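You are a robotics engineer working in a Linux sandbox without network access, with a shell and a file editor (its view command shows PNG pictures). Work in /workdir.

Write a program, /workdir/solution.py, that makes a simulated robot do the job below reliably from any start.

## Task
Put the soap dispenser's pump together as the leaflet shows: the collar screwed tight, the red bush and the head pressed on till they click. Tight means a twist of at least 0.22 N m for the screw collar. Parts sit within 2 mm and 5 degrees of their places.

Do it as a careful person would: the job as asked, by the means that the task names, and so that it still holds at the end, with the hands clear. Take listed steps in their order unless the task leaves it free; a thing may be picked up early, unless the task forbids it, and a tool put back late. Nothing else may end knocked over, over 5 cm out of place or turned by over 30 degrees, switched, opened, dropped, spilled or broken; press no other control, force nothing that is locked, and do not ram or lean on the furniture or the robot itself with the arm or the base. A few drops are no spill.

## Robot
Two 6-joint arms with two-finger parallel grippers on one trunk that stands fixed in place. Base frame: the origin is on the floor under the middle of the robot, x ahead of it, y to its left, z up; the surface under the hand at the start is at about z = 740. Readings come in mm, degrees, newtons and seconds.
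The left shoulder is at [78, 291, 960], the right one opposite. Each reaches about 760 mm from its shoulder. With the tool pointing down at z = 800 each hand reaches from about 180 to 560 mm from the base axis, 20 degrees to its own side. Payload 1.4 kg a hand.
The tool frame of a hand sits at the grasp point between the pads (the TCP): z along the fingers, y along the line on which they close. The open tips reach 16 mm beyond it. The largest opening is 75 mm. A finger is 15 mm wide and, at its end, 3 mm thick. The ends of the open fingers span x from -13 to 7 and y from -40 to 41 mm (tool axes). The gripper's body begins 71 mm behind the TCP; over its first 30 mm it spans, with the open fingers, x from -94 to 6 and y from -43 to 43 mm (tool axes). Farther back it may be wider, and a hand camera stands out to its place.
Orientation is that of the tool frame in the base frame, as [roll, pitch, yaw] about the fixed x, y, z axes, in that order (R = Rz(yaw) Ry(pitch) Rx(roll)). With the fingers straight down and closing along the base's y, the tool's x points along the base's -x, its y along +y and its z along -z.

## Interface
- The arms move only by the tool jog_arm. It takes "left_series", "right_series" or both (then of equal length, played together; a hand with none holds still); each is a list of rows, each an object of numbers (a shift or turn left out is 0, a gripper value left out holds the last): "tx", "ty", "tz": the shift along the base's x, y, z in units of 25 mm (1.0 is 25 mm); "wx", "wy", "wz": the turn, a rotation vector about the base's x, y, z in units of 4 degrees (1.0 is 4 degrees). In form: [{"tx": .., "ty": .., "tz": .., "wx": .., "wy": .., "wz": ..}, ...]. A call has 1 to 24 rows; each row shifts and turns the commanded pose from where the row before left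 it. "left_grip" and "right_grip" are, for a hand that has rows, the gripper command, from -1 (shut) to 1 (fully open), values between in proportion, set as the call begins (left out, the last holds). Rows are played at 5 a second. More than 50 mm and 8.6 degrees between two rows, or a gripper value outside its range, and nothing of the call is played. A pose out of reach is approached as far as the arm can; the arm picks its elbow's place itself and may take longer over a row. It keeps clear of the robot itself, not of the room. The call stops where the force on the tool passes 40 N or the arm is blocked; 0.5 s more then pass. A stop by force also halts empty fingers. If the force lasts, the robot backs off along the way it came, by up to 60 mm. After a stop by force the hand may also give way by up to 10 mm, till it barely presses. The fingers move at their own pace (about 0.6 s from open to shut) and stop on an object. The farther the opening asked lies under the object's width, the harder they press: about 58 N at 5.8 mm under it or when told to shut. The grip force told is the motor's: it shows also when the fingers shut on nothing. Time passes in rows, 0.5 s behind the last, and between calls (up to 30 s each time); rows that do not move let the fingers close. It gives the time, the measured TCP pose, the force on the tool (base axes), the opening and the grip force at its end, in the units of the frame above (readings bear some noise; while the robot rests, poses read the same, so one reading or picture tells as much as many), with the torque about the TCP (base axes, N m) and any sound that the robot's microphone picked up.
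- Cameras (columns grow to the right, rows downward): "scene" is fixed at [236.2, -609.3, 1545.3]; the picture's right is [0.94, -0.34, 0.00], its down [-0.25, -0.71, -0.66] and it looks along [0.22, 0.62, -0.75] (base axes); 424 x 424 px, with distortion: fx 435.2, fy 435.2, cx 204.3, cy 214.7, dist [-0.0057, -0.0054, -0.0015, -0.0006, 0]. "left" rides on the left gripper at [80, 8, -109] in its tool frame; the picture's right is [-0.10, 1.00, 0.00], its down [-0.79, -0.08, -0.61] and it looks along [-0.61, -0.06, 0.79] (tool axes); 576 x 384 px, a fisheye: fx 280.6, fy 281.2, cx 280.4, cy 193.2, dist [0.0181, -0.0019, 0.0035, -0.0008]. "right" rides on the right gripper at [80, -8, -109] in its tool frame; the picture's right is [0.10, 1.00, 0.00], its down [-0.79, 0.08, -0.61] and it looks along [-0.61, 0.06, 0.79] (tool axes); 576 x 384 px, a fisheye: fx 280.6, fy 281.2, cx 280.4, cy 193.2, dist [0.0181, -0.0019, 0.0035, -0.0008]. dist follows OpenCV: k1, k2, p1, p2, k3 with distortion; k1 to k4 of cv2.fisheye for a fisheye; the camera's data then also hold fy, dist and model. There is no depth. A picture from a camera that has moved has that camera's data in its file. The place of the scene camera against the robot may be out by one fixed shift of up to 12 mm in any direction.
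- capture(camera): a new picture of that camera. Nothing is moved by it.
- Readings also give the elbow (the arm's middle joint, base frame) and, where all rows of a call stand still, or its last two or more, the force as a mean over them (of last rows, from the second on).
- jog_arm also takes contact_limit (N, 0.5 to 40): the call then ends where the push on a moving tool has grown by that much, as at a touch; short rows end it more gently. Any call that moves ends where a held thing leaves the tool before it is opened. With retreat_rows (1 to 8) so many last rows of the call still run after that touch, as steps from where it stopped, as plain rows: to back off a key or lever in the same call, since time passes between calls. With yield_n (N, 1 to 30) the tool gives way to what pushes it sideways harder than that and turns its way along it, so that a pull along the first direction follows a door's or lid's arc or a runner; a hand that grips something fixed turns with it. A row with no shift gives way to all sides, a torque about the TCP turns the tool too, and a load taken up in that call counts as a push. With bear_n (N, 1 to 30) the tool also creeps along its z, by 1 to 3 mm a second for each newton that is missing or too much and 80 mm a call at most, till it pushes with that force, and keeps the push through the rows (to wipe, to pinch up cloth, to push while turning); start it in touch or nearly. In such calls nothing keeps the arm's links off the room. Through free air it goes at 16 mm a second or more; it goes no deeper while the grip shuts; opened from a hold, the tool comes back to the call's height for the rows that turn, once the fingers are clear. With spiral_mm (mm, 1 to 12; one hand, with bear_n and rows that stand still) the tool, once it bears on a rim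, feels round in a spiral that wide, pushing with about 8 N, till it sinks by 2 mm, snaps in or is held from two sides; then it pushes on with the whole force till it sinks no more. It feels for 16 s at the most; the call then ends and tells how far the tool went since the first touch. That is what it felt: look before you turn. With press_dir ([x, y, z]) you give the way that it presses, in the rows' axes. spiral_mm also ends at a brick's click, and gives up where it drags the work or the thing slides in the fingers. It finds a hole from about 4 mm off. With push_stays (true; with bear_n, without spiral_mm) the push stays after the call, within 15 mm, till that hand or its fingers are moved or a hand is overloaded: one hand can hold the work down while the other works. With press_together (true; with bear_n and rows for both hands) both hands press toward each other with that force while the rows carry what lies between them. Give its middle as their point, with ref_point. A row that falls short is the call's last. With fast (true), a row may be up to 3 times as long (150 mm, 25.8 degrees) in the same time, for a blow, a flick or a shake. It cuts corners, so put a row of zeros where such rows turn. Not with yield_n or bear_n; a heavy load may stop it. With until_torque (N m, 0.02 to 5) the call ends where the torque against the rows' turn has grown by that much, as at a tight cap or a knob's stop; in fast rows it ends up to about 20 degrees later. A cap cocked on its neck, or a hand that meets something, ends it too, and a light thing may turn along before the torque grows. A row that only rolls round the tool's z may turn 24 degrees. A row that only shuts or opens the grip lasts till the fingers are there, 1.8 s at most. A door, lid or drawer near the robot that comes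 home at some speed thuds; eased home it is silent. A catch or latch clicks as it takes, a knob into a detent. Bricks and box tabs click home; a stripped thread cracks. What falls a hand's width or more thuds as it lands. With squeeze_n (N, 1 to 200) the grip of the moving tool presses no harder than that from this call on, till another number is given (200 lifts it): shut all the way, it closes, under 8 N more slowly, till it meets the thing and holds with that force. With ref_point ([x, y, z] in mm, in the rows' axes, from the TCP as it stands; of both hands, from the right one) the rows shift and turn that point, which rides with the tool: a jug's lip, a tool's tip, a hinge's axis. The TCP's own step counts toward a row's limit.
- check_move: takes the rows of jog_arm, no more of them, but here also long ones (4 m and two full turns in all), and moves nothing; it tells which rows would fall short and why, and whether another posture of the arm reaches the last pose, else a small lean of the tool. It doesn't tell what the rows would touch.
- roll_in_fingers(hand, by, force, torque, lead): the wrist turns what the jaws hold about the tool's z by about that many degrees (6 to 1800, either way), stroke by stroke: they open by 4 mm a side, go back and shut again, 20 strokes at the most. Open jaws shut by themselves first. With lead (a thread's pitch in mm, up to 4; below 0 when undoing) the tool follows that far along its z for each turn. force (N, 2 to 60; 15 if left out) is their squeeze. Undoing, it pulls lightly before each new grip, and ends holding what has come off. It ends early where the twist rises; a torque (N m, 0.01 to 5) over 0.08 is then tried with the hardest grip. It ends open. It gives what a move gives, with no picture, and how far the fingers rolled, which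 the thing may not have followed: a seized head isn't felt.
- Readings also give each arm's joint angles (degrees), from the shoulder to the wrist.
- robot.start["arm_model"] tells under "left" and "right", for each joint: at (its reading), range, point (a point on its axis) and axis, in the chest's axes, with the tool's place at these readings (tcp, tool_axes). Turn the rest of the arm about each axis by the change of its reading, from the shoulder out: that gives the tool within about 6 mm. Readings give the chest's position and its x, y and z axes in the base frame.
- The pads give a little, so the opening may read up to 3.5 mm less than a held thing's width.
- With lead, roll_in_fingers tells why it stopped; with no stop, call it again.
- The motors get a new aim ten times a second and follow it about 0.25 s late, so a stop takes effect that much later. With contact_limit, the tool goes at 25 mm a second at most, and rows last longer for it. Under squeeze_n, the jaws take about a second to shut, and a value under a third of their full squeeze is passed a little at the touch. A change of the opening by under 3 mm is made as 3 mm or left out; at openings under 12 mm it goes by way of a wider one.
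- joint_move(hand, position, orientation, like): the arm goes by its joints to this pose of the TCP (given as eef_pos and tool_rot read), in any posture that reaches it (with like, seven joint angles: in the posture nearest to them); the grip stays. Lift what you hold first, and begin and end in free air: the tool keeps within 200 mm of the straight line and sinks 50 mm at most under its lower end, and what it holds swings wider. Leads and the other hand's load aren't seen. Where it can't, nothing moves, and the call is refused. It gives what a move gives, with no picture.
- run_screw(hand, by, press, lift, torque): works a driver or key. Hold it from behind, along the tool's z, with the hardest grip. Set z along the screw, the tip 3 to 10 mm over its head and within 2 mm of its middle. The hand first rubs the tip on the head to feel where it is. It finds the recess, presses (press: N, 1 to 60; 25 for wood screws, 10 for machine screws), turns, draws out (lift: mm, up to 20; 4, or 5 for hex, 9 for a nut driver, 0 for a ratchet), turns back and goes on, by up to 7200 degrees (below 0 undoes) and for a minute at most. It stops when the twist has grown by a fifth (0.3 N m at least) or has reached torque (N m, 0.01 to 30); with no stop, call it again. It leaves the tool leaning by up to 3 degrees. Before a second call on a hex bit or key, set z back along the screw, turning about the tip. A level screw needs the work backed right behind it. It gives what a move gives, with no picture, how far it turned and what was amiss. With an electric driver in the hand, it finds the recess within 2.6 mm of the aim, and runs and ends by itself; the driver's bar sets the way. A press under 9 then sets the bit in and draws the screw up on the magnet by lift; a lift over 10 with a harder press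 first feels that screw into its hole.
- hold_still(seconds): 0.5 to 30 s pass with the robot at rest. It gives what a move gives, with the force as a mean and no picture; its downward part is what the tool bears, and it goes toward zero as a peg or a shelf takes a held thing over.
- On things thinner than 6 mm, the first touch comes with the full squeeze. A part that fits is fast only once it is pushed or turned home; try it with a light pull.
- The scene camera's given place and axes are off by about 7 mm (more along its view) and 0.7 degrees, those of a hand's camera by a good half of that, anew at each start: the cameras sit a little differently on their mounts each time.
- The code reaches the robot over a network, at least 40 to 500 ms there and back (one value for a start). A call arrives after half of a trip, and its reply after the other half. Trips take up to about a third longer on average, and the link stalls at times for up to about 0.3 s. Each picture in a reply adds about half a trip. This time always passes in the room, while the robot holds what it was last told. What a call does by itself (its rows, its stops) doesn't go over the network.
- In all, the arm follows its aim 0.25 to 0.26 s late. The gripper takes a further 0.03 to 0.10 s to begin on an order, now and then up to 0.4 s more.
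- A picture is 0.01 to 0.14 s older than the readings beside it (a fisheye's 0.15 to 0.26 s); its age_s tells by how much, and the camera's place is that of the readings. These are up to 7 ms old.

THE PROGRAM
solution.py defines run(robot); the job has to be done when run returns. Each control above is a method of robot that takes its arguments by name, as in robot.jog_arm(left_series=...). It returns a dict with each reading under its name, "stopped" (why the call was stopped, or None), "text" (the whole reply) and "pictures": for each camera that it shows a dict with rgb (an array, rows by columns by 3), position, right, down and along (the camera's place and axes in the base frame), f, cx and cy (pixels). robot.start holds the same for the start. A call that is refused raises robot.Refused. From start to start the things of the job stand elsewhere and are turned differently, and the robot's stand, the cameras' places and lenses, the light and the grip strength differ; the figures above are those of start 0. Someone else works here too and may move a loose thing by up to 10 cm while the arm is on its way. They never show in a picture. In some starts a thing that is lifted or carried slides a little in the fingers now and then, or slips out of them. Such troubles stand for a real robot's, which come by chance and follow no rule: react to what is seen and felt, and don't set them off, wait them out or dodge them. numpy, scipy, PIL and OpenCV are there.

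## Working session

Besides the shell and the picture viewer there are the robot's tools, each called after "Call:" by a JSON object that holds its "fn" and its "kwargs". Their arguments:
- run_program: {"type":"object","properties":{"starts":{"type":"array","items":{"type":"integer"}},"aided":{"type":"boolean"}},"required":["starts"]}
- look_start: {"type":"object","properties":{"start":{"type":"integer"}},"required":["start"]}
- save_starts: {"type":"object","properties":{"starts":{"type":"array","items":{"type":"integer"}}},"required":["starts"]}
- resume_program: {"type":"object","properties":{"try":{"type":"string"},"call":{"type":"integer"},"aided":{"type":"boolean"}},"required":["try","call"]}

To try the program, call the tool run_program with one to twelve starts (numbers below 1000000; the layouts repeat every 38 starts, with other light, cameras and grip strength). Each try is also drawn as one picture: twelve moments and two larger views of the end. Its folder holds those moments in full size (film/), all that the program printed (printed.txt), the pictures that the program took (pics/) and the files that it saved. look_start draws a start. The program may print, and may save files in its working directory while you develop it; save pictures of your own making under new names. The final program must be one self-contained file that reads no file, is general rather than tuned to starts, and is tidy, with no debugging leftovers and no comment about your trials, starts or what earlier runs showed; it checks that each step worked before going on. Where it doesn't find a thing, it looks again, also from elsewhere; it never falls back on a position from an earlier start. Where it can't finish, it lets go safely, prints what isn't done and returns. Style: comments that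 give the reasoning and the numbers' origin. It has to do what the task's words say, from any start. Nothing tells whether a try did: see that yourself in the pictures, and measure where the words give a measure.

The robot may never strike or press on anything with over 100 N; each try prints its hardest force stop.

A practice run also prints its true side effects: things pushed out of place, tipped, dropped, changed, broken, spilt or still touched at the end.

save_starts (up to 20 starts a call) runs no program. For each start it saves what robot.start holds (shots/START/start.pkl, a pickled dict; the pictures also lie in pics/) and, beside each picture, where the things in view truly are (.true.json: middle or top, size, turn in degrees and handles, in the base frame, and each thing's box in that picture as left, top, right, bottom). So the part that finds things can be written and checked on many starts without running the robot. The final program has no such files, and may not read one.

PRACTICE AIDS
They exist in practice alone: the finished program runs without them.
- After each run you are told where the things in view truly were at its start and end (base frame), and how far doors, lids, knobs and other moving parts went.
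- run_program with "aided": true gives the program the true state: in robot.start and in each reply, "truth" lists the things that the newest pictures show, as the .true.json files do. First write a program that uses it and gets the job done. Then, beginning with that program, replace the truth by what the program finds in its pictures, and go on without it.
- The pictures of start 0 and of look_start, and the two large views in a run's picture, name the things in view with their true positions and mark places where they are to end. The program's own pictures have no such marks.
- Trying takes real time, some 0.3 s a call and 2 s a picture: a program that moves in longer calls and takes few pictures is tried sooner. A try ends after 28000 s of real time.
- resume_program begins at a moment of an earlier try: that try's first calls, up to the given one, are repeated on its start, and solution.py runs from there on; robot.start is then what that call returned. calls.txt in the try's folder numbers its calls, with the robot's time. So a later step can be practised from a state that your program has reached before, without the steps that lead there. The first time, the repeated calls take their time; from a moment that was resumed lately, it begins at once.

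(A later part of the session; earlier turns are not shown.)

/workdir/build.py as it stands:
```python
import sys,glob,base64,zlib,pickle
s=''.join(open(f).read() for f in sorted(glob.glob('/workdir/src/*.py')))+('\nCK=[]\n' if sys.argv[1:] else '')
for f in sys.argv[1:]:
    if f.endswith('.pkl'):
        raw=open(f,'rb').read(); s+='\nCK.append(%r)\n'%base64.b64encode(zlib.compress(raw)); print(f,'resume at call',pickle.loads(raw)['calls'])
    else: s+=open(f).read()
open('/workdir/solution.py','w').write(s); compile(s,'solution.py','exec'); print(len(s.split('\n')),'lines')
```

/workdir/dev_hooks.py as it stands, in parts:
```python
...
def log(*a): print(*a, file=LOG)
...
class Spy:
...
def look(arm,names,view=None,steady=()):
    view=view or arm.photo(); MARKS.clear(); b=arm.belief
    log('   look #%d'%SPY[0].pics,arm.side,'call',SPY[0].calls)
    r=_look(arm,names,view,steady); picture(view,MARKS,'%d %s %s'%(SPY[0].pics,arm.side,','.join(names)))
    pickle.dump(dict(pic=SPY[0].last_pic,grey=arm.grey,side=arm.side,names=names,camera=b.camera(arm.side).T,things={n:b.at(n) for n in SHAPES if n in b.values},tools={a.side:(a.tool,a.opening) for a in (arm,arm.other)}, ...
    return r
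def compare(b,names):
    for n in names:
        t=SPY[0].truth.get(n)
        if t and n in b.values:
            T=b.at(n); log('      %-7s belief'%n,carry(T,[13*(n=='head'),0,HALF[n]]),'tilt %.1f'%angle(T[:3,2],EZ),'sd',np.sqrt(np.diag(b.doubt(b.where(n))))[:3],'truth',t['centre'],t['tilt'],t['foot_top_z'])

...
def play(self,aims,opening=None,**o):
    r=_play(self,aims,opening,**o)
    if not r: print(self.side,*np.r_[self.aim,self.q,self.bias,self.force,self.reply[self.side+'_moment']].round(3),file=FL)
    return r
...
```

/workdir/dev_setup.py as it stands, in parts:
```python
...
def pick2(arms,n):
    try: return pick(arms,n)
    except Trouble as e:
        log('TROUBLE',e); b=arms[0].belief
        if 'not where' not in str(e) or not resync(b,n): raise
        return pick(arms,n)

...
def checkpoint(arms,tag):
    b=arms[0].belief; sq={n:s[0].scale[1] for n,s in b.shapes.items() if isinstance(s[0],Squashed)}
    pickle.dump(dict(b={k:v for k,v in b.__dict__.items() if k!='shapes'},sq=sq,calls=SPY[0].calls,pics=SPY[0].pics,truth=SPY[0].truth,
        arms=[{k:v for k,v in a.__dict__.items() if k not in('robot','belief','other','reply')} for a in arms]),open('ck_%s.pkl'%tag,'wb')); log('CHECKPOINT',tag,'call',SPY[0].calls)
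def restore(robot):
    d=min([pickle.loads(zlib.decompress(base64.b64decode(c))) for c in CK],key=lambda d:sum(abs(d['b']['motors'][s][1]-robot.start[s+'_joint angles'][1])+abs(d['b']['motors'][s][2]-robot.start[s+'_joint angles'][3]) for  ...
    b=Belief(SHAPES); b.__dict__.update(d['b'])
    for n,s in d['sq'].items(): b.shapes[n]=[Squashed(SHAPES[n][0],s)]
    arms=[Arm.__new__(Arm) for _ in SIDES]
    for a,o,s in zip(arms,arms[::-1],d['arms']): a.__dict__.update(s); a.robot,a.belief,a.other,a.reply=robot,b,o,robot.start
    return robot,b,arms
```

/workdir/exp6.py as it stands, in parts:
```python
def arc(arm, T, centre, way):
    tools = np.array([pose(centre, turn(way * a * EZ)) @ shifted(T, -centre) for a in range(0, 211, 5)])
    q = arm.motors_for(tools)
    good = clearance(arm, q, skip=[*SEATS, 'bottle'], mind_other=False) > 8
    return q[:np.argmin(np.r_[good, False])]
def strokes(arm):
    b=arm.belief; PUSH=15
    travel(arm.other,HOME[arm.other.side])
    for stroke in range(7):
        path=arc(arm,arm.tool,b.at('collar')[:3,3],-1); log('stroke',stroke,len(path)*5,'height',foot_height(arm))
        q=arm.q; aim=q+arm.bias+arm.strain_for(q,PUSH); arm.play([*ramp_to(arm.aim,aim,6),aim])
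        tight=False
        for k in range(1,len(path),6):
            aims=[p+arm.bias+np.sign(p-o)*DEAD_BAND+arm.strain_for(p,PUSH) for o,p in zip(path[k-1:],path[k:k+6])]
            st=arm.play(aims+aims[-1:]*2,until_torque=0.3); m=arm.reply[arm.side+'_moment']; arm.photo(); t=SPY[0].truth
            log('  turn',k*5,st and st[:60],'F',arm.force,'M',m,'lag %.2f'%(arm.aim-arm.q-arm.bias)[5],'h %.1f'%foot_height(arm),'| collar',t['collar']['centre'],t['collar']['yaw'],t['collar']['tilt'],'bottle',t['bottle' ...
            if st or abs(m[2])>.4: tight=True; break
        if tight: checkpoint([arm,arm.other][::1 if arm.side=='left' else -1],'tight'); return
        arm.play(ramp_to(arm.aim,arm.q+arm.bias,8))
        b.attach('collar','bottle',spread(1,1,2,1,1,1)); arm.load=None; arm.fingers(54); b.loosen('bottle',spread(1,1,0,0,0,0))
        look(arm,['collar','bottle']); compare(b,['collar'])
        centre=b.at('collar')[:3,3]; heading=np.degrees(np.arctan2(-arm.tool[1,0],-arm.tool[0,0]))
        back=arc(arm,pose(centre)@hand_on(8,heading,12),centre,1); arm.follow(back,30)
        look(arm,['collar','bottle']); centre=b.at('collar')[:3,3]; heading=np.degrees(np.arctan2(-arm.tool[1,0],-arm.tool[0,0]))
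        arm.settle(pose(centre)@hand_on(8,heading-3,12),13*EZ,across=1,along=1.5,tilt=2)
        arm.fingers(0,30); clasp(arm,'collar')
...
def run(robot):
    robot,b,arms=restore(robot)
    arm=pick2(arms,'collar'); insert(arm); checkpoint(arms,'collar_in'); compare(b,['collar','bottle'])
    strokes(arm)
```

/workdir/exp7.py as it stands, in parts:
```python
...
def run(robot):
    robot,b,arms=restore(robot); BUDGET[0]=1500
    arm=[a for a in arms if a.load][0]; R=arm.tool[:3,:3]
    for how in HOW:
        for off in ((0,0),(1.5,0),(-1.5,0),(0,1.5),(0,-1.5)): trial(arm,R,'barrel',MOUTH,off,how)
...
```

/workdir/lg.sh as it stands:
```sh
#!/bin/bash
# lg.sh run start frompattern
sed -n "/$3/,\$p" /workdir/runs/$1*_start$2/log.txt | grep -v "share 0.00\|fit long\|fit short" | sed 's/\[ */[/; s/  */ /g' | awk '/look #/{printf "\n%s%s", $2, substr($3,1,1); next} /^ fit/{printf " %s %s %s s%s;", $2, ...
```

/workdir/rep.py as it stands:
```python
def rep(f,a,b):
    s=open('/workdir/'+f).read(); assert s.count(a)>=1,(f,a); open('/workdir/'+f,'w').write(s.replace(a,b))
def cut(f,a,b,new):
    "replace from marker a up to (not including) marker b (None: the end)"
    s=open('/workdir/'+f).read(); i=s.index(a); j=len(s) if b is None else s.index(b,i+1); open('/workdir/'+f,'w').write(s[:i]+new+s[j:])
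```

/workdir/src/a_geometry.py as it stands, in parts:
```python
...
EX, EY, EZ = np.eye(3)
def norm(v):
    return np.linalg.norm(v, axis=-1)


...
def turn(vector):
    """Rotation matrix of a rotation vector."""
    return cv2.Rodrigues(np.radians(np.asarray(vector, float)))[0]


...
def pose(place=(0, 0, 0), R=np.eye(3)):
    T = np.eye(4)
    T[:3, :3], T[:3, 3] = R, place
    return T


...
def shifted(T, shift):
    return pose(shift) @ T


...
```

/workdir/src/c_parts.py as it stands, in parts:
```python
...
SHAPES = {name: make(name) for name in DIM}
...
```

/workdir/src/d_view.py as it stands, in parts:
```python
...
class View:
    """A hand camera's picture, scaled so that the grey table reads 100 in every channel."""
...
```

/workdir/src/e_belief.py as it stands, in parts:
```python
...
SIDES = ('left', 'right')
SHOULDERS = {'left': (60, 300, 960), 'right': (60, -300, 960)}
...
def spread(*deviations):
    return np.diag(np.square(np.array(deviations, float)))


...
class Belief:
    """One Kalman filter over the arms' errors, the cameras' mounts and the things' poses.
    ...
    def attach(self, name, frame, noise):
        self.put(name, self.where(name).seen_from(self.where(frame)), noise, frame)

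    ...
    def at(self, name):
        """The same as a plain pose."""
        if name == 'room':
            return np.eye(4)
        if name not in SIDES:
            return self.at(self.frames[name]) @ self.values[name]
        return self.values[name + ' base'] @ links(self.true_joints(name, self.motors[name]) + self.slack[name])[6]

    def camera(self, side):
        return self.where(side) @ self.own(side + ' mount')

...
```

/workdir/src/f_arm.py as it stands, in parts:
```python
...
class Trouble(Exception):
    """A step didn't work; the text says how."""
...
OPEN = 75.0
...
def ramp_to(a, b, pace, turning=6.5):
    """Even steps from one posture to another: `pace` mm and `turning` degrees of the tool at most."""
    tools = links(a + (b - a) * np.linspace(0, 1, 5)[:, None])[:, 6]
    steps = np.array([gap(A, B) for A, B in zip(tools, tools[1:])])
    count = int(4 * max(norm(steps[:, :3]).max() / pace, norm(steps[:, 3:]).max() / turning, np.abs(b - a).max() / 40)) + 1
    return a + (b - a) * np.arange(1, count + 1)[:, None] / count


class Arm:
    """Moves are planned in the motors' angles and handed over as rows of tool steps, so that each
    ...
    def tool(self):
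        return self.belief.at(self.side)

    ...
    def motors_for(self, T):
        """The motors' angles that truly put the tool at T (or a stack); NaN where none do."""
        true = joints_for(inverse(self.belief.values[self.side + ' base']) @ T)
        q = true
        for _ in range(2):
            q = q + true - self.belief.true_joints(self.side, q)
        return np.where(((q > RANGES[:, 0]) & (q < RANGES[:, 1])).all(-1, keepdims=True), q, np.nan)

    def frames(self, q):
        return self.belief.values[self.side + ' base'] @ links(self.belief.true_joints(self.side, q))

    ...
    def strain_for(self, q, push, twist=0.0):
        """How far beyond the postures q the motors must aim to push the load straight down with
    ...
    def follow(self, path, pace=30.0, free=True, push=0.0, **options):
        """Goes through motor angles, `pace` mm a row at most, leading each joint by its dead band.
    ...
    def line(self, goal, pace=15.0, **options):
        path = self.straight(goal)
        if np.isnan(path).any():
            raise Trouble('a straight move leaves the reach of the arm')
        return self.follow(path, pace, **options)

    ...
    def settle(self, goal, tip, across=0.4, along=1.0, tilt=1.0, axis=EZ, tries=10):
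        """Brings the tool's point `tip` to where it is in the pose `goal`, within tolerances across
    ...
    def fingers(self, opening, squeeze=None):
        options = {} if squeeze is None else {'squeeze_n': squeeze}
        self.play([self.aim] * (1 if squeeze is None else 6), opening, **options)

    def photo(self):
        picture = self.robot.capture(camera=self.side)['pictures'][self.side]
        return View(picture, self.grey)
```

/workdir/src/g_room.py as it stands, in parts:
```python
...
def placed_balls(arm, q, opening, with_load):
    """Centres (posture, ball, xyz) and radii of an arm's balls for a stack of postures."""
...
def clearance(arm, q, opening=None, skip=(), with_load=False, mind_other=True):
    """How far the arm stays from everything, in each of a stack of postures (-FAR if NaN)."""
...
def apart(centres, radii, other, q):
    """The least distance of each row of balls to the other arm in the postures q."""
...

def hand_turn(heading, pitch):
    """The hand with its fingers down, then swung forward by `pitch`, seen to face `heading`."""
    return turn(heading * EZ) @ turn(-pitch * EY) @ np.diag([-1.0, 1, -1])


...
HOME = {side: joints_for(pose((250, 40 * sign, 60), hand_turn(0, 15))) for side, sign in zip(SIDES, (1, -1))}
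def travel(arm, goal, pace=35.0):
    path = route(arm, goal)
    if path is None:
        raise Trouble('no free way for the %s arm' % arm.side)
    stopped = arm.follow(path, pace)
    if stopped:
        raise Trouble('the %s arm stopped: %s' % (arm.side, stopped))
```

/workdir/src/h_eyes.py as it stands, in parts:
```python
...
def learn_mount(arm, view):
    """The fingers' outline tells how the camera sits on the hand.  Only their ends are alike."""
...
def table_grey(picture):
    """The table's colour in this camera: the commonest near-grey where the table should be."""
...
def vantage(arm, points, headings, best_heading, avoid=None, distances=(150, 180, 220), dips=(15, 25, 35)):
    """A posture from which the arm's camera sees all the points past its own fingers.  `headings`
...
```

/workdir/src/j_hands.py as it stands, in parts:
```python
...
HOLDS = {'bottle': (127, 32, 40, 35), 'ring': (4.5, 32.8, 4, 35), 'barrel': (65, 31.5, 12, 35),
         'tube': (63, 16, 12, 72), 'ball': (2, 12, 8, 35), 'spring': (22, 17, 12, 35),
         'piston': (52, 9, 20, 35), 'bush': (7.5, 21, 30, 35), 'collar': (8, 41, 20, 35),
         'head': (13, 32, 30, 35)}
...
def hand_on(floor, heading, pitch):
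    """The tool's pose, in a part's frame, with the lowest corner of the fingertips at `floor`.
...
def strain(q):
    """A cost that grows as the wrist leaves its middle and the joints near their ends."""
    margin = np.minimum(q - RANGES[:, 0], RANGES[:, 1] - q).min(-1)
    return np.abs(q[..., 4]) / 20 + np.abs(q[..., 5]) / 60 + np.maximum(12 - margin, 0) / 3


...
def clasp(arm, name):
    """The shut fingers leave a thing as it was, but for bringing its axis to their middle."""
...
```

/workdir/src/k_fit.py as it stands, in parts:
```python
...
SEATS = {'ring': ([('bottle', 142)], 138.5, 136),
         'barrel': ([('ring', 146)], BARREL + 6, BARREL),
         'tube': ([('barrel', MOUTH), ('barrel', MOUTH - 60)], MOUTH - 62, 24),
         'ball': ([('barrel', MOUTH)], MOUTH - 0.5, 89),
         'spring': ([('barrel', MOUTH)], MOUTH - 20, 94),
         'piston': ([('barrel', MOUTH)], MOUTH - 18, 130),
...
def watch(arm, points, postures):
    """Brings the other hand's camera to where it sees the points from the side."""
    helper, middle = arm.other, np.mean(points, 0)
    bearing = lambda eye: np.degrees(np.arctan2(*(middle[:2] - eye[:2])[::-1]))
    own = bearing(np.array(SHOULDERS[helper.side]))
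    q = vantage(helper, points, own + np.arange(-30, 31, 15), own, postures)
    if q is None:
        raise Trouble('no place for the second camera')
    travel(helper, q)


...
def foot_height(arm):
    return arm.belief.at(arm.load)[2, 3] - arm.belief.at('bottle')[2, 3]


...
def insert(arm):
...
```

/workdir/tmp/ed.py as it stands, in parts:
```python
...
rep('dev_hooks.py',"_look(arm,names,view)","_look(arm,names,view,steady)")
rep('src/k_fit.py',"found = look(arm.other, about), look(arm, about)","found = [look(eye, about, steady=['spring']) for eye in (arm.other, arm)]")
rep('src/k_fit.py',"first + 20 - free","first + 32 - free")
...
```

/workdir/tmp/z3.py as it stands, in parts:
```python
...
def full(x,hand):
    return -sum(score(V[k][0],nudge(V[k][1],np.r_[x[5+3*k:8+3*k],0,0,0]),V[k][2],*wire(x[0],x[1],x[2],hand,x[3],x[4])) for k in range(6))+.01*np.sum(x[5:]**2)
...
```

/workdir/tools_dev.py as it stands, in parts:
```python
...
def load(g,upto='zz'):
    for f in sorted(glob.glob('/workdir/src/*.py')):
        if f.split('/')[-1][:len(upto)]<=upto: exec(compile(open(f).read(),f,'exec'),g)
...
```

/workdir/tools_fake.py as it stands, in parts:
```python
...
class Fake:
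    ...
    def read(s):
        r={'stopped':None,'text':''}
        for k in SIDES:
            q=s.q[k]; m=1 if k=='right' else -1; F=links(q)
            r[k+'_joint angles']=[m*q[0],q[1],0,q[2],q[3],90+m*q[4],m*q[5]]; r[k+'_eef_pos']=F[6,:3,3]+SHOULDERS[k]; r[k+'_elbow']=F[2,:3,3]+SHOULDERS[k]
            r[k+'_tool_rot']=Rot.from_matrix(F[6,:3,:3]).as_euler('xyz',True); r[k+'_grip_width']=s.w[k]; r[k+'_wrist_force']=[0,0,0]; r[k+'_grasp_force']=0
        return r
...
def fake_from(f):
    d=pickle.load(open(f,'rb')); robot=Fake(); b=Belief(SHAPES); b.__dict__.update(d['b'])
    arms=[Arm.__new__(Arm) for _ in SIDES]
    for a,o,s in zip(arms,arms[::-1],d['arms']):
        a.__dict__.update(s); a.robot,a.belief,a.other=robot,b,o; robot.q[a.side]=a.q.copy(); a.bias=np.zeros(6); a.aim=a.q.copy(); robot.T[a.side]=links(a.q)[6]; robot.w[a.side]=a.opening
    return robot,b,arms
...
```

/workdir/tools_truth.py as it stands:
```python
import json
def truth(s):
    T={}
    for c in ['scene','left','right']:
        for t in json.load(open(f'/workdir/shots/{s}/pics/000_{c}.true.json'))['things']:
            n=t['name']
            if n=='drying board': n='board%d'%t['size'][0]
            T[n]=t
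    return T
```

```bash
cd /workdir && ./lg.sh 030 16 "in hand"
```

```text
 in hand [0.18 0.25 0.41 0.31 0.02 0.83] 40.3
#105r collar 315 0.89 s1.5;
 lower [0.06 -0.1 -3.11] [2. 3.8 1.6]
 lower [-0.07 0.59 -1.11] [1.9 2.7 0.9]
 lower [-0.19 0.23 -0.56] [0.6 2.3 0.4]
 lower [-0.36 -0.1 -0.54] [2. 3. 0.7]
 lower [0.13 0.25 1.75] [0.3 0.5 0.8]
#106l collar 72 0.95 s1.0; bottle 198 0.89 s2.2;
#107r collar 279 0.86 s1.0; bottle 351 0.87 s2.9;
#108l collar 73 0.97 s1.9; bottle 204 0.88 s1.2;
#109r collar 263 0.92 s0.9; bottle 337 0.88 s1.3;
 lined up True [0.49 0.71 3.8 ] tilt 0.2
 dipped [-0.36 -0.72 -6.25] [-1. -1.2 0.1]
 lower [0.14 -0.03 -3.88] [3. 2.5 0.5]
 in [0.14 -0.03 -3.88] [3. 2.5 0.5]
#110l collar 69 0.93 s1.8;
CHECKPOINT collar_in call 310
 collar belief [308.16 -11.06 887.56] tilt 0.3 sd [0.4 0.66 0.37] truth [308.0, -12.0, 887.0] 0 [875.0, 898.0]
 bottle belief [308.3 -10.82 810.98] tilt 0.2 sd [0.53 0.43 0.27] truth [308.0, -12.0, 811.0] 0 [740.0, 882.0]
stroke 0 120 height 136.17912204239144
 turn 5 None F [0.3 0.8 11.95] M [0.04, -0.01, 0.04] lag 0.44 h 132.0 | collar [308.0, -12.0, 886.0] 17.0 0 bottle [308.0, -12.0, 811.0] -74.0
 turn 35 None F [0.56 0.94 11.52] M [0.06, -0.03, 0.06] lag 0.68 h 131.5 | collar [308.0, -12.0, 886.0] -13.0 0 bottle [308.0, -12.0, 811.0] -74.0
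 turn 65 None F [1.83 2.2 12.39] M [0.0, 0.0, 0.06] lag 0.49 h 130.7 | collar [308.0, -12.0, 886.0] -43.0 0 bottle [308.0, -12.0, 811.0] -74.0
 turn 95 None F [2.02 1.92 12.49] M [0.02, -0.04, 0.09] lag 0.23 h 130.5 | collar [308.0, -12.0, 885.0] -68.0 0 bottle [308.0, -12.0, 811.0] -75.0
#115r collar 230 0.90 s1.7; bottle 285 0.99 s3.6;
 collar belief [308.38 -9.59 885.5 ] tilt 1.1 sd [1.12 0.62 0.97] truth [308.0, -12.0, 885.0] 0 [874.0, 897.0]
Traceback (most recent call last):
IndexError: index -1 is out of bounds for axis 0 with size 0

time 71.65743136405945 calls 323 cpu 5.866410485
```

```bash
cd /workdir && python3 - <<'E'
from rep import *
rep('exp6.py',"back=arc(arm,pose(centre)@hand_on(8,heading,12),centre,1)","back=arc(arm,pose(centre)@hand_on(8,heading+15,12),centre,1)[:-1]")
rep('exp6.py',"    arm=pick2(arms,'collar'); insert(arm); checkpoint(arms,'collar_in'); compare(b,['collar','bottle'])\n","    arm=[a for a in arms if a.load][0]\n")
E
python3 build.py dev_hooks.py dev_setup.py runs/030_start16/ck_collar_in.pkl exp6.py
```

```text
runs/030_start16/ck_collar_in.pkl resume at call 310
1661 lines
```

Call:
{"fn": "resume_program", "kwargs": {"try": "030_start16", "call": 310, "aided": true}}

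```text
start 16: the program ran to its end; ended at 714 s after 161 calls; force stops 0; side effects: none; picture: runs/031_start16/film.png
truly, at the start (base frame, mm): soap dispenser middle [532.0, 15.0, 811.0], turned -86.0 degrees; seal ring middle [415.0, -35.0, 745.0], turned -110.0 degrees; pump barrel middle [460.0, 367.0, 780.0], turned 98.0 degrees; dip tube middle [460.0, -398.0, 789.0], turned -90.0 degrees; valve ball middle [367.0, 272.0, 746.0], turned 18.0 degrees; pump spring middle [534.0, -378.0, 758.0], turned -132.0 degrees; pump piston middle [461.0, -334.0, 785.0], turned -90.0 degrees; guide bush middle [366.0, -207.0, 747.0], turned -112.0 degrees; screw collar middle [498.0, -209.0, 763.0], turned 11.0 degrees; pump head middle [378.0, 24.0, 753.0], turned -91.0 degrees; drying board middle [455.0, 200.0, 771.0], turned -90.0 degrees; drying board middle [461.0, -270.0, 777.0], turned -90.0 degrees
truly, at the end (base frame, mm): soap dispenser middle [271.0, -123.0, 769.0], turned -46.0 degrees; pump piston middle [198.0, -194.0, 767.0], turned -46.0 degrees; guide bush middle [208.0, -185.0, 768.0], turned -46.0 degrees; screw collar middle [222.0, -172.0, 769.0], turned 135.0 degrees; pump head middle [378.0, 24.0, 753.0], turned -91.0 degrees; drying board middle [461.0, -270.0, 777.0], turned -90.0 degrees; drying board middle [455.0, 200.0, 771.0], turned -90.0 degrees; leaflet middle [759.0, -40.0, 873.0], turned -97.0 degrees
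```

```bash
cd /workdir && ./lg.sh 031 16 "stroke 1" | grep -v "^#"
```

```text
stroke 1 215 height 136.0674324216361
 turn 5 None F [0.19 0.92 13.03] M [0.15, -0.15, 0.03] lag 0.36 h 132.8 | collar [309.0, -12.0, 885.0] -101.0 0 bottle [309.0, -13.0, 811.0] -75.0
 turn 35 None F [0.53 2.02 14.02] M [0.0, -0.24, 0.04] lag 0.56 h 132.2 | collar [309.0, -13.0, 885.0] -131.0 0 bottle [309.0, -13.0, 811.0] -75.0
 turn 65 None F [0.24 1.9 13.86] M [-0.02, -0.17, 0.05] lag 0.44 h 131.9 | collar [309.0, -13.0, 885.0] -161.0 0 bottle [309.0, -13.0, 811.0] -75.0
 turn 95 None F [-0.81 0.23 11.7 ] M [0.04, -0.14, 0.08] lag 0.20 h 131.6 | collar [309.0, -13.0, 884.0] 168.0 0 bottle [309.0, -13.0, 811.0] -75.0
 turn 125 None F [-2.62 -1.76 12.77] M [0.07, -0.18, 0.05] lag 0.53 h 131.2 | collar [309.0, -13.0, 884.0] 139.0 0 bottle [309.0, -13.0, 811.0] -75.0
 turn 155 None F [-1.32 -2.01 12.45] M [0.13, -0.1, 0.07] lag 0.64 h 131.0 | collar [309.0, -12.0, 884.0] 108.0 0 bottle [309.0, -13.0, 811.0] -76.0
 turn 185 None F [-1.72 -1.5 11.93] M [0.15, -0.19, 0.06] lag 0.49 h 130.5 | collar [309.0, -12.0, 884.0] 78.0 0 bottle [309.0, -12.0, 811.0] -76.0
 collar belief [310.85 -10.25 884. ] tilt 1.4 sd [0.94 1.01 1.01] truth [309.0, -13.0, 884.0] 0 [872.0, 895.0]
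stroke 2 215 height 132.50924558551026
 turn 5 None F [0.25 0.24 13.53] M [0.21, -0.17, 0.02] lag 0.32 h 130.4 | collar [309.0, -12.0, 883.0] 48.0 0 bottle [309.0, -12.0, 811.0] -76.0
 turn 35 None F [0.68 1.72 14.58] M [0.13, -0.19, 0.04] lag 0.31 h 130.2 | collar [309.0, -12.0, 883.0] 18.0 0 bottle [309.0, -12.0, 811.0] -76.0
 turn 65 None F [-1.56 -1.04 11.71] M [0.07, -0.22, 0.02] lag 0.32 h 129.6 | collar [309.0, -12.0, 883.0] -12.0 0 bottle [309.0, -12.0, 811.0] -76.0
 turn 95 None F [-1.2 0.14 13.26] M [-0.06, -0.19, 0.05] lag 0.37 h 129.5 | collar [309.0, -13.0, 883.0] -42.0 0 bottle [309.0, -12.0, 811.0] -76.0
 turn 125 None F [-2.62 -2.2 13.24] M [0.12, -0.19, 0.09] lag 0.22 h 129.6 | collar [309.0, -12.0, 882.0] -72.0 0 bottle [309.0, -12.0, 811.0] -76.0
 turn 155 None F [-1.96 -1.34 13.54] M [0.07, -0.16, 0.03] lag 0.43 h 129.1 | collar [309.0, -12.0, 882.0] -102.0 0 bottle [309.0, -12.0, 811.0] -76.0
 turn 185 None F [-1.73 -2.06 12.65] M [0.08, -0.2, 0.02] lag 0.27 h 128.7 | collar [309.0, -12.0, 882.0] -132.0 0 bottle [309.0, -12.0, 811.0] -76.0
 collar belief [310.54 -9.67 882.28] tilt 0.3 sd [0.68 1.13 0.93] truth [309.0, -12.0, 882.0] 0 [870.0, 893.0]
stroke 3 215 height 130.83204269095984
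 turn 5 None F [0.38 0.74 13.97] M [0.17, -0.15, 0.06] lag 0.39 h 128.8 | collar [309.0, -12.0, 882.0] -162.0 0 bottle [309.0, -12.0, 811.0] -76.0
 turn 35 None F [0.45 0.81 14.14] M [0.21, -0.12, 0.06] lag 0.34 h 128.5 | collar [309.0, -12.0, 881.0] 168.0 0 bottle [309.0, -12.0, 811.0] -77.0
 turn 65 None F [0.4 0.63 13.91] M [-0.05, 0.02, 0.05] lag 0.30 h 128.1 | collar [309.0, -12.0, 881.0] 138.0 0 bottle [309.0, -12.0, 811.0] -77.0
 turn 95 None F [-0.03 0.53 13.24] M [0.03, -0.2, 0.11] lag 0.56 h 128.0 | collar [309.0, -12.0, 881.0] 108.0 0 bottle [309.0, -12.0, 811.0] -77.0
 turn 125 None F [-1.15 -0.66 13.79] M [0.09, -0.12, 0.08] lag 0.52 h 127.7 | collar [309.0, -12.0, 881.0] 78.0 0 bottle [309.0, -12.0, 811.0] -77.0
 turn 155 None F [-1.93 -1.67 13.13] M [0.1, -0.12, 0.07] lag 0.90 h 127.6 | collar [309.0, -12.0, 880.0] 48.0 0 bottle [309.0, -12.0, 811.0] -77.0
 turn 185 None F [-1.18 -1.2 12.77] M [0.08, -0.14, 0.13] lag 0.93 h 127.2 | collar [309.0, -11.0, 880.0] 19.0 0 bottle [309.0, -11.0, 811.0] -97.0
 collar belief [310.88 -8.48 880.5 ] tilt 1.2 sd [0.61 1.19 0.96] truth [309.0, -11.0, 880.0] 0 [869.0, 892.0]
stroke 4 215 height 129.28945033496018
 turn 5 None F [1.26 1.63 14.46] M [-0.06, 0.13, 0.14] lag 0.95 h 127.4 | collar [308.0, -9.0, 880.0] -10.0 0 bottle [308.0, -9.0, 811.0] -124.0
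 turn 35 None F [-0.22 0.45 13.88] M [0.03, -0.02, 0.17] lag 1.38 h 127.0 | collar [309.0, -5.0, 880.0] -39.0 0 bottle [309.0, -5.0, 811.0] -152.0
 turn 65 None F [0.2 1.8 13.32] M [-0.07, -0.18, 0.15] lag 1.34 h 126.8 | collar [314.0, -3.0, 880.0] -68.0 0 bottle [314.0, -3.0, 811.0] 178.0
 turn 95 None F [-1.05 -1.45 12.98] M [0.02, -0.16, 0.15] lag 1.44 h 126.6 | collar [318.0, -4.0, 880.0] -98.0 0 bottle [318.0, -4.0, 811.0] 148.0
 turn 125 None F [0.13 -0.89 13.58] M [-0.1, -0.08, 0.2] lag 1.16 h 126.5 | collar [323.0, -8.0, 880.0] -129.0 0 bottle [323.0, -8.0, 811.0] 118.0
 turn 155 None F [-0.65 -2.34 13.35] M [-0.02, -0.12, 0.15] lag 1.30 h 126.5 | collar [322.0, -16.0, 880.0] -159.0 0 bottle [322.0, -16.0, 811.0] 88.0
 turn 185 None F [-0.21 -1.88 13.66] M [-0.13, -0.15, 0.13] lag 1.48 h 126.3 | collar [317.0, -20.0, 880.0] 172.0 0 bottle [317.0, -20.0, 811.0] 59.0
 collar belief [323.96 -23.1 880.05] tilt 1.0 sd [1.77 1.6 0.98] truth [317.0, -20.0, 880.0] 0 [869.0, 892.0]
stroke 5 215 height 130.42143804552927
 turn 5 None F [0.19 0.9 11.82] M [0.16, -0.02, 0.12] lag 1.04 h 126.5 | collar [316.0, -16.0, 880.0] 142.0 0 bottle [316.0, -16.0, 811.0] 29.0
 turn 35 None F [0.29 1.74 11.37] M [0.18, -0.05, 0.13] lag 1.45 h 125.6 | collar [321.0, -8.0, 880.0] 113.0 0 bottle [321.0, -8.0, 811.0] 1.0
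 turn 65 None F [1.28 2.33 11.07] M [0.16, -0.11, 0.12] lag 1.02 h 125.6 | collar [331.0, -7.0, 880.0] 83.0 0 bottle [331.0, -7.0, 811.0] -30.0
 turn 95 None F [-1.5 -0.52 9.79] M [-0.01, -0.21, 0.13] lag 1.12 h 125.3 | collar [341.0, -12.0, 880.0] 52.0 0 bottle [341.0, -12.0, 811.0] -60.0
 turn 125 None F [0.19 -0.28 10.76] M [-0.16, -0.16, 0.11] lag 1.33 h 125.3 | collar [346.0, -22.0, 880.0] 22.0 0 bottle [346.0, -22.0, 811.0] -91.0
 turn 155 None F [0.39 -1.62 10.61] M [-0.13, -0.09, 0.11] lag 0.86 h 125.3 | collar [347.0, -35.0, 880.0] -9.0 0 bottle [347.0, -35.0, 811.0] -122.0
 turn 185 None F [1.16 -2.8 11.86] M [-0.18, -0.03, 0.06] lag 0.80 h 125.0 | collar [340.0, -47.0, 880.0] -39.0 0 bottle [340.0, -47.0, 811.0] -152.0
 collar belief [336.64 -37.47 877.46] tilt 3.0 sd [1.79 1.89 2.19] truth [340.0, -47.0, 880.0] 0 [869.0, 892.0]
stroke 6 215 height 123.3211907102019
 turn 5 None F [0.63 1.7 13.73] M [0.01, -0.06, 0.19] lag 1.62 h 121.0 | collar [341.0, -44.0, 880.0] -67.0 0 bottle [341.0, -44.0, 811.0] -179.0
 turn 35 None F [2.36 2.05 14.14] M [-0.08, 0.01, 0.12] lag 1.70 h 120.5 | collar [342.0, -47.0, 880.0] -97.0 0 bottle [342.0, -47.0, 811.0] 151.0
 turn 65 None F [0.74 0.87 13.04] M [-0.16, -0.06, 0.19] lag 1.50 h 120.1 | collar [339.0, -48.0, 880.0] -126.0 0 bottle [339.0, -48.0, 811.0] 122.0
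 turn 95 None F [0.54 0.16 12.69] M [-0.03, -0.03, 0.19] lag 1.79 h 119.3 | collar [337.0, -50.0, 880.0] -155.0 0 bottle [337.0, -50.0, 811.0] 93.0
 turn 125 None F [-1.4 -1.77 13.5 ] M [0.01, 0.02, 0.17] lag 1.79 h 118.5 | collar [332.0, -49.0, 880.0] 176.0 0 bottle [332.0, -49.0, 811.0] 64.0
 turn 155 None F [-1.22 -1.44 12.15] M [0.1, -0.02, 0.13] lag 1.47 h 116.9 | collar [328.0, -46.0, 880.0] 149.0 0 bottle [328.0, -46.0, 811.0] 37.0
 turn 185 None F [-2.5 -1.15 10.21] M [0.18, -0.2, 0.1] lag 0.82 h 115.4 | collar [327.0, -36.0, 880.0] 123.0 0 bottle [327.0, -36.0, 811.0] 11.0
 collar belief [341.58 -50.63 867.33] tilt 5.4 sd [2.56 2.34 2.28] truth [327.0, -36.0, 880.0] 0 [869.0, 892.0]
 ! 468 jog_arm None | heard: thud
time 530.5917248725891 calls 471 cpu 9.344981834
```

```bash
cd /workdir
cat > src/l_screw.py <<'E'


# ======================================================================================
# Screwing the collar down.
# ======================================================================================

STACK = ['bottle', *SEATS]


def collar_grips(arm):
    """Postures with the fingers round the collar, five degrees apart in clockwise order.  With
    the hand swung 12 degrees forward, the wrist stands right over the collar."""
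    centre = arm.belief.at('collar')[:3, 3]
    headings = bearing(arm, centre) + np.arange(130, -131, -5)
    return arm.motors_for(np.array([pose(centre) @ hand_on(HOLDS['collar'][0], h, 12) for h in headings]))


def longest_run(good):
    edges = np.flatnonzero(np.diff(np.r_[0, good, 0])).reshape(-1, 2)
    return slice(*max(edges, key=np.ptp, default=(0, 0)))


def hold_bottle(holder):
    """Takes the bottle round its body, low enough to leave the other hand room for its strokes."""
    belief, arm = holder.belief, holder.other
    foot = belief.at('bottle')[:3, 3]
    options = np.array([(bearing(holder, foot) + h, pitch, floor) for h in range(-75, 76, 15)
                        for pitch in range(55, 91, 7) for floor in range(35, 96, 10)])

    def grip(option, back):
        heading, pitch, floor = option
        return shifted(hand_on(floor, heading, pitch), belief.at('bottle')[:3, 3] + turn(heading * EZ) @ EX * (6 - back))

    q = np.array([holder.motors_for(np.array([grip(option, back) for option in options])) for back in (0, 30, 55)])
    room = np.min([np.minimum(clearance(holder, stage, OPEN, STACK), 2 * clearance(holder, stage, OPEN)) for stage in q], 0)
    strokes = collar_grips(arm)
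    strokes = placed_balls(arm, strokes[~np.isnan(strokes).any(1)], 54, False)
    cost = np.full(len(options), np.inf)
    for k in np.flatnonzero(room > 4):
        run = longest_run(apart(*strokes, holder, q[0, k][None]) > 6)
        cost[k] = 60 / (run.stop - run.start + 0.01) + strain(q[:, k]).max() / 3 + max(14 - room[k], 0) / 2
    if cost.min() > 20:
        raise Trouble('there is no room to hold the bottle')
    best = cost.argmin()
    log('   hold', options[best], room[best], cost[best], q[0, best])
    holder.fingers(OPEN)
    travel(holder, q[2, best])
    look(holder, ['bottle'])
    holder.line(grip(options[best], 0))
    look(holder, ['bottle'])
    holder.settle(grip(options[best], 0), 10 * EZ, across=1.0, along=3, tilt=1.5)
    holder.fingers(0, 40)
    log('   holding', holder.opening)
    if abs(holder.opening - 59) > 4:
        raise Trouble('the fingers did not close on the bottle')
    return grip(options[best], 55)


def twist(arm):
    return arm.reply[arm.side + '_moment'][2]
E
python3 - <<'E'
from rep import *
rep('src/g_room.py','def hand_turn(','''def bearing(arm, point):
    """The direction of a point from an arm's shoulder."""
    x, y, _ = point - SHOULDERS[arm.side]
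    return np.degrees(np.arctan2(y, x))


def hand_turn(''')
rep('src/k_fit.py','''    bearing = lambda eye: np.degrees(np.arctan2(*(middle[:2] - eye[:2])[::-1]))
    own = bearing(np.array(SHOULDERS[helper.side]))
''','''    own = bearing(helper, middle)
''')
E
cat > exp6.py <<'E'
def arc(arm, T, centre, way):
    tools = np.array([pose(centre, turn(way * a * EZ)) @ shifted(T, -centre) for a in range(0, 231, 5)])
    q = arm.motors_for(tools)
    good = clearance(arm, q, 54, skip=STACK) > 5
    return q[:np.argmin(np.r_[good, False])]
def show(arm,tag):
    m=arm.reply[arm.side+'_moment']; m2=arm.reply[arm.other.side+'_moment']; f=arm.force; arm.photo(); t=SPY[0].truth
    log('  ',tag,'F',f,'M',m,m2,'lag %.2f'%(arm.aim-arm.q-arm.bias)[5],'h %.1f'%foot_height(arm),'| collar',t['collar']['centre'],t['collar']['yaw'],t['collar']['tilt'],'bottle',t['bottle']['centre'],t['bottle']['yaw'],t['bottle']['tilt'])
def strokes(arm):
    b=arm.belief; PUSH=5
    hold_bottle(arm.other); checkpoint([arm,arm.other][::1 if arm.side=='left' else -1],'held'); arm.fingers(0,12)
    for stroke in range(9):
        path=arc(arm,arm.tool,b.at('collar')[:3,3],-1); log('stroke',stroke,len(path)*5,'height',foot_height(arm))
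        q=arm.q; aim=q+arm.bias+arm.strain_for(q,PUSH); arm.play([*ramp_to(arm.aim,aim,6),aim])
        st=len(path)>1 and arm.follow(path[1:],free=False,push=PUSH,until_torque=0.15); show(arm,'turned')
        if st or twist(arm)>.22:
            checkpoint([arm,arm.other][::1 if arm.side=='left' else -1],'snug'); arm.fingers(0,45)
            for want in [.3]*6+[.45]*6+[.6]*4+[.8]*4+[1.0]*4+[1.3]*4+[1.6]*4:
                q=arm.q; arm.play([q+arm.bias+arm.strain_for(q,PUSH,want)]*3); show(arm,'want %.2f moved %.2f'%(want,(arm.q-q)[5]))
            return
        arm.play(ramp_to(arm.aim,arm.q+arm.bias,8))
        b.attach('collar','bottle',spread(1,1,2,1,1,1)); arm.load=None; arm.fingers(54)
        look(arm,['collar'])
        q=collar_grips(arm); q=q[longest_run(clearance(arm,q,54,STACK)>7)]; k=norm(q-arm.q).argmin()
        arm.follow(q[:k+1][::-1]); look(arm,['collar'])
        centre=b.at('collar')[:3,3]; heading=np.degrees(np.arctan2(-arm.tool[1,0],-arm.tool[0,0]))
        arm.settle(pose(centre)@hand_on(8,heading-3,12),13*EZ,across=1,along=1.5,tilt=2)
        arm.fingers(0,12); clasp(arm,'collar')
@guarded
def run(robot):
    robot,b,arms=restore(robot)
    arm=[a for a in arms if a.load][0]
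    strokes(arm)
E
python3 build.py dev_hooks.py dev_setup.py runs/030_start16/ck_collar_in.pkl exp6.py
```

```text
runs/030_start16/ck_collar_in.pkl resume at call 310
1728 lines
```

Call:
{"fn": "resume_program", "kwargs": {"try": "030_start16", "call": 310, "aided": true}}

```text
start 16: the program ran to its end; ended at 435 s after 0 calls; force stops 0; side effects: pump collar is still touched; picture: runs/032_start16/film.png
truly, at the start (base frame, mm): soap dispenser middle [532.0, 15.0, 811.0], turned -86.0 degrees; seal ring middle [415.0, -35.0, 745.0], turned -110.0 degrees; pump barrel middle [460.0, 367.0, 780.0], turned 98.0 degrees; dip tube middle [460.0, -398.0, 789.0], turned -90.0 degrees; valve ball middle [367.0, 272.0, 746.0], turned 18.0 degrees; pump spring middle [534.0, -378.0, 758.0], turned -132.0 degrees; pump piston middle [461.0, -334.0, 785.0], turned -90.0 degrees; guide bush middle [366.0, -207.0, 747.0], turned -112.0 degrees; screw collar middle [498.0, -209.0, 763.0], turned 11.0 degrees; pump head middle [378.0, 24.0, 753.0], turned -91.0 degrees; drying board middle [455.0, 200.0, 771.0], turned -90.0 degrees; drying board middle [461.0, -270.0, 777.0], turned -90.0 degrees
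truly, at the end (base frame, mm): soap dispenser middle [308.0, -12.0, 811.0], turned -74.0 degrees; pump barrel middle [308.0, -12.0, 858.0], turned 20.0 degrees; pump piston middle [308.0, -12.0, 903.0], turned -42.0 degrees; guide bush middle [308.0, -12.0, 900.0], turned -80.0 degrees; screw collar middle [308.0, -12.0, 887.0], turned 47.0 degrees; pump head middle [378.0, 24.0, 753.0], turned -91.0 degrees; drying board middle [455.0, 200.0, 771.0], turned -90.0 degrees; drying board middle [461.0, -270.0, 777.0], turned -90.0 degrees
FAILED ngers(0,12)
    ~~~~~~~~~~~^^^^^^^^^^^
  File "solution.py", line 1554, in hold_bottle
    raise Trouble('there is no room to hold the bottle')
<run_path>.Trouble: there is no room to hold the bottle
```

```bash
cd /workdir && ./lg.sh 032 16 "." | grep -v "^#"
```

```text
Traceback (most recent call last):
<run_path>.Trouble: there is no room to hold the bottle

time 0.9227347373962402 calls 310 cpu 1.455578469
```

```bash
cd /workdir && cat tools_fake.py tools_dev.py; export OMP_NUM_THREADS=1; cat > tmp/h1.py <<'E'
import sys; sys.path.insert(0,'/workdir')
from tools_dev import *; load(globals()); exec(open('tools_fake.py').read())
b,arms=fake_from('runs/030_start16/ck_collar_in.pkl')[-2:]
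arm=[a for a in arms if a.load][0]; holder=arm.other; foot=b.at('bottle')[:3,3]; print(arm.side,arm.q,foot)
strokes = collar_grips(arm); strokes = placed_balls(arm, strokes[~np.isnan(strokes).any(1)], 54, False)
for h in (-45,-20,0,20,45):
  for pitch in (55,65,75,85):
    row=[]
    for floor in (35,55,75,95):
        T=shifted(hand_on(floor,bearing(holder,foot)+h,pitch),foot+turn((bearing(holder,foot)+h)*EZ)@EX*6); q=holder.motors_for(T[None])
        if np.isnan(q).any(): row.append('   nan      '); continue
        r=longest_run(apart(*strokes,holder,q)>6)
        row.append('%4.0f%4.0f%4d'%(clearance(holder,q,OPEN,STACK,mind_other=False)[0],apart(*placed_balls(holder,q,OPEN,False),arm,arm.q[None])[0],r.stop-r.start))
    print(h,pitch,'|'.join(row))
E
python3 tmp/h1.py
```

```text
"kinematic stand-in, exec after load()"
from tools_truth import truth
from scipy.spatial.transform import Rotation as Rot
import time
class Fake:
    def __init__(s):
        s.q={k:HOME[k].copy() for k in SIDES}; s.T={k:links(s.q[k])[6] for k in SIDES}; s.w={k:75. for k in SIDES}; s.start=s.read(); s.calls=0; s.rows=0; s.stop=0
    def read(s):
        r={'stopped':None,'text':''}
        for k in SIDES:
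            q=s.q[k]; m=1 if k=='right' else -1; F=links(q)
            r[k+'_joint angles']=[m*q[0],q[1],0,q[2],q[3],90+m*q[4],m*q[5]]; r[k+'_eef_pos']=F[6,:3,3]+SHOULDERS[k]; r[k+'_elbow']=F[2,:3,3]+SHOULDERS[k]
            r[k+'_tool_rot']=Rot.from_matrix(F[6,:3,:3]).as_euler('xyz',True); r[k+'_grip_width']=s.w[k]; r[k+'_wrist_force']=[0,0,0]; r[k+'_grasp_force']=0
        return r
    def jog_arm(s,**o):
        s.calls+=1
        for k in SIDES:
            for row in o.get(k+'_series',[]):
                s.rows+=1; T=s.T[k]; s.T[k]=pose(T[:3,3]+25*np.array([row['tx'],row['ty'],row['tz']]),turn(4*np.array([row['wx'],row['wy'],row['wz']]))@T[:3,:3])
                q=joints_for(s.T[k])
                if not np.isnan(q).any(): s.q[k]=np.clip(s.q[k],q-DEAD_BAND,q+DEAD_BAND)
            if k+'_grip' in o: s.w[k]=max((o[k+'_grip']+1)*37.5,s.stop if o[k+'_grip']<=-.99 else 0)
        return s.read()
def fake_world(layout):
    robot=Fake(); b=Belief(SHAPES); arms=[Arm(k,robot,b) for k in SIDES]; arms[0].other,arms[1].other=arms[1],arms[0]
    for t in truth(layout).values():
        n=tname(t)
        if n in SHAPES and t['tilt']<3:
            T=pose([*t['centre'][:2],t['foot_top_z'][0]],turn(t['yaw']*EZ))
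            if n=='head': T=T@pose([0,13,0],turn(-90*EZ))
            if n=='leaflet': T=T@pose([0,-96,0],turn(90*EZ))
            b.put(n,T,spread(.5,.5,.1,.1,.1,.5))
    return robot,b,arms
def fake_from(f):
    d=pickle.load(open(f,'rb')); robot=Fake(); b=Belief(SHAPES); b.__dict__.update(d['b'])
    arms=[Arm.__new__(Arm) for _ in SIDES]
    for a,o,s in zip(arms,arms[::-1],d['arms']):
        a.__dict__.update(s); a.robot,a.belief,a.other=robot,b,o; robot.q[a.side]=a.q.copy(); a.bias=np.zeros(6); a.aim=a.q.copy(); robot.T[a.side]=links(a.q)[6]; robot.w[a.side]=a.opening
    return robot,b,arms
log=print
import sys, glob, types, pickle, numpy as np, cv2
def source(upto='zz'):
    return ''.join(open(f).read() for f in sorted(glob.glob('/workdir/src/*.py')) if f.split('/')[-1][:len(upto)]<=upto)
def load(g,upto='zz'):
    for f in sorted(glob.glob('/workdir/src/*.py')):
        if f.split('/')[-1][:len(upto)]<=upto: exec(compile(open(f).read(),f,'exec'),g)
np.set_printoptions(suppress=True,linewidth=200,precision=2)
NAMES={'soap dispenser':'bottle','seal ring':'ring','pump barrel':'barrel','dip tube':'tube','valve ball':'ball','pump spring':'spring','pump piston':'piston','guide bush':'bush','screw collar':'collar','pump head':'head','leaflet':'leaflet'}
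def tname(t): return NAMES.get(t['name']) or {320:'long',256:'short'}.get(int(t['size'][0]),t['name'])
HEIGHT=dict(bottle=142,ring=10,barrel=80,tube=70,ball=12,spring=36,piston=67,bush=15,collar=23,head=26,long=74,short=62,leaflet=265)
def tpose(t):
    "upright things only"
    a=np.radians(t['yaw']); T=np.eye(4); T[:2,:2]=[[np.cos(a),-np.sin(a)],[np.sin(a),np.cos(a)]]
    T[:3,3]=[*t['centre'][:2],t['foot_top_z'][0]]
    if tname(t)=='head': T[:3,3]+=T[:3,1]*13; T[:3,:2]=np.c_[-T[:3,1],T[:3,0]]
    if tname(t)=='barrel': T[:3,3]-=T[:3,0]*1
    return T
def campose(pic):
    U,_,V=np.linalg.svd(np.c_[pic['right'],pic['down'],pic['along']]); T=np.eye(4); T[:3,:3]=U@V; T[:3,3]=pic['position']; return T
def show(view,marks,zoom=3,crop=None,gamma=.7,rot=True):
    "marks: list of (pixels,colour)"
    im=(255*np.clip(view.rgb[:,:,::-1]/220,0,1)**gamma).astype(np.uint8); lo=np.zeros(2,int)
    if crop is not None:
        U=np.vstack([m[0] for m in marks]); lo=np.maximum(U.min(0)-crop,0).astype(int); hi=(U.max(0)+crop).astype(int); im=im[lo[1]:hi[1],lo[0]:hi[0]]
    if zoom>20: zoom=max(1,zoom/max(im.shape[:2]))
    im=cv2.resize(im,None,fx=zoom,fy=zoom,interpolation=cv2.INTER_CUBIC)
    for U,c in marks:
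        for u in (U-lo+.5)*zoom-.5: cv2.circle(im,(int(round(u[0])),int(round(u[1]))),1 if zoom>2.5 else 0,c,-1)
    return cv2.rotate(im,cv2.ROTATE_180) if rot else im
def grey_of(pic,View):
    v=View(pic,[100,100,100]); C=campose(pic)
    g=np.array([(x,y,740.) for x in range(220,660,8) for y in range(-450,450,8)]); u=v.pixel((g-C[:3,3])@C[:3,:3]); u=u[v.shows(u)&(u[:,1]<150+np.abs(u[:,0]-280)*.4)].astype(int)
    c=v.rgb[u[:,1],u[:,0]]; m=np.median(c,0)
    for _ in range(3):
        r=np.log((c+1)/(m+1)); ok=(np.ptp(r,axis=1)<.12)&(abs(r.mean(1))<.4); m=np.median(c[ok],0)
    return m
right [49.12 26.41 88.48 56.04 -0.91  0.31] [308.58 -10.79 739.99]
-45 55   22 -31   0|  28 -34   0|  31 -32   0|  34 -41   0
-45 65   -4 -14   0|  16 -24   0|  29 -30   0|  32 -27   0
-45 75  -29   5   9|  -9  -5   1|  11 -11   0|  27 -17   0
-45 85    nan      |   nan      |   nan      |   7   1   3
-20 55   18 -31   0|  31 -29   0|  35 -31   0|  38 -39   0
-20 65   -4 -16   0|   4 -24   0|  20 -27   0|  36 -32   0
-20 75    nan      |   nan      |  -7 -11   0|   0 -17   0
-20 85    nan      |   nan      |   nan      |   nan      
0 55   10 -30   0|  25 -32   0|  25 -33   0|  28 -37   0
0 65  -24 -15   0|  -4 -22   0|  11 -29   0|  11 -28   0
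0 75    nan      |   nan      |   nan      |  -2 -15   0
0 85    nan      |   nan      |   nan      |   nan      
20 55   -0 -29   0|  -0 -32   0|   5 -26   0|   5 -34   0
20 65  -20 -15   0| -20 -18   0| -15 -25   0|   5 -32   0
20 75    nan      |   nan      | -35  -7   4| -22 -13   0
20 85    nan      |   nan      |   nan      |   nan      
45 55  -18 -30   0| -18 -29   0| -18 -30   0| -18 -38   0
45 65  -39 -15   0| -35 -19   0| -17 -27   0| -17 -28   0
45 75  -57   5  13| -57  -0   8| -42  -7   4| -23  -9   0
45 85    nan      |   nan      |   nan      | -51   7  12
```

```bash
cd /workdir && cat > exp8.py <<'E'
@guarded
def run(robot):
    robot=SPY[0]=Spy(robot); b=Belief(SHAPES); L,R=[Arm(s,robot,b) for s in SIDES]; L.other,R.other=R,L
    for a in (L,R):
        a.grey=table_grey(robot.start['pictures'][a.side]); learn_mount(a,View(robot.start['pictures'][a.side],a.grey)); travel(a,HOME[a.side])
    mid=np.array([330,-110,1080.]); travel(R,R.motors_for(pose([330,-110,1000],hand_turn(0,10))))
    q=vantage(L,[mid],[-90,-80,-70],-85,None,distances=(260,300),dips=(0,10)); travel(L,q); out=[]
    for hd,w in ((0,75),(0,10),(-90,75),(-90,10),(90,75),(90,10),(-45,75),(45,40)):
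        R.follow([R.motors_for(pose([330,-110,1000],hand_turn(hd,10)))],opening=w); L.photo()
        out.append(dict(pic=SPY[0].last_pic,grey=L.grey,camera=b.camera('left').T,frames=R.frames(R.q),w=R.opening))
    pickle.dump(out,open('hand.pkl','wb'))
E
python3 build.py dev_hooks.py dev_setup.py exp8.py
```

```text
1704 lines
```

Call:
{"fn": "run_program", "kwargs": {"starts": [16], "aided": true}}

```text
start 16: the program ran to its end; ended at 14 s after 8 calls; force stops 0; side effects: none; picture: runs/033_start16/film.png
truly, at the start (base frame, mm): soap dispenser middle [532.0, 15.0, 811.0], turned -86.0 degrees; seal ring middle [415.0, -35.0, 745.0], turned -110.0 degrees; pump barrel middle [460.0, 367.0, 780.0], turned 98.0 degrees; dip tube middle [460.0, -398.0, 789.0], turned -90.0 degrees; valve ball middle [367.0, 272.0, 746.0], turned 18.0 degrees; pump spring middle [534.0, -378.0, 758.0], turned -132.0 degrees; pump piston middle [461.0, -334.0, 785.0], turned -90.0 degrees; guide bush middle [366.0, -207.0, 747.0], turned -112.0 degrees; screw collar middle [498.0, -209.0, 763.0], turned 11.0 degrees; pump head middle [378.0, 24.0, 753.0], turned -91.0 degrees; drying board middle [455.0, 200.0, 771.0], turned -90.0 degrees; drying board middle [461.0, -270.0, 777.0], turned -90.0 degrees
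truly, at the end (base frame, mm): soap dispenser middle [532.0, 15.0, 811.0], turned -86.0 degrees; seal ring middle [415.0, -35.0, 745.0], turned -110.0 degrees; pump barrel middle [460.0, 367.0, 780.0], turned 98.0 degrees; dip tube middle [460.0, -398.0, 789.0], turned -90.0 degrees; valve ball middle [367.0, 272.0, 746.0], turned 18.0 degrees; pump spring middle [534.0, -378.0, 758.0], turned -132.0 degrees; pump piston middle [461.0, -334.0, 785.0], turned -90.0 degrees; guide bush middle [366.0, -207.0, 747.0], turned -112.0 degrees; screw collar middle [498.0, -209.0, 763.0], turned 11.0 degrees; pump head middle [378.0, 24.0, 753.0], turned -91.0 degrees; drying board middle [461.0, -270.0, 777.0], turned -90.0 degrees; drying board middle [455.0, 200.0, 771.0], turned -90.0 degrees
FAILED  np.abs(b - a).max() / 40)) + 1
            ~~~^^^^^^^^^^^^^^^^^^^^^^^^^^^^^^^^^^^^^^^^^^^^^^^^^^^^^^^^^^^^^^^^^^^^^^^^^^^^^^^^^^^^^^^^^^^^^^^^^^^^^^^^
ValueError: cannot convert float NaN to integer
```

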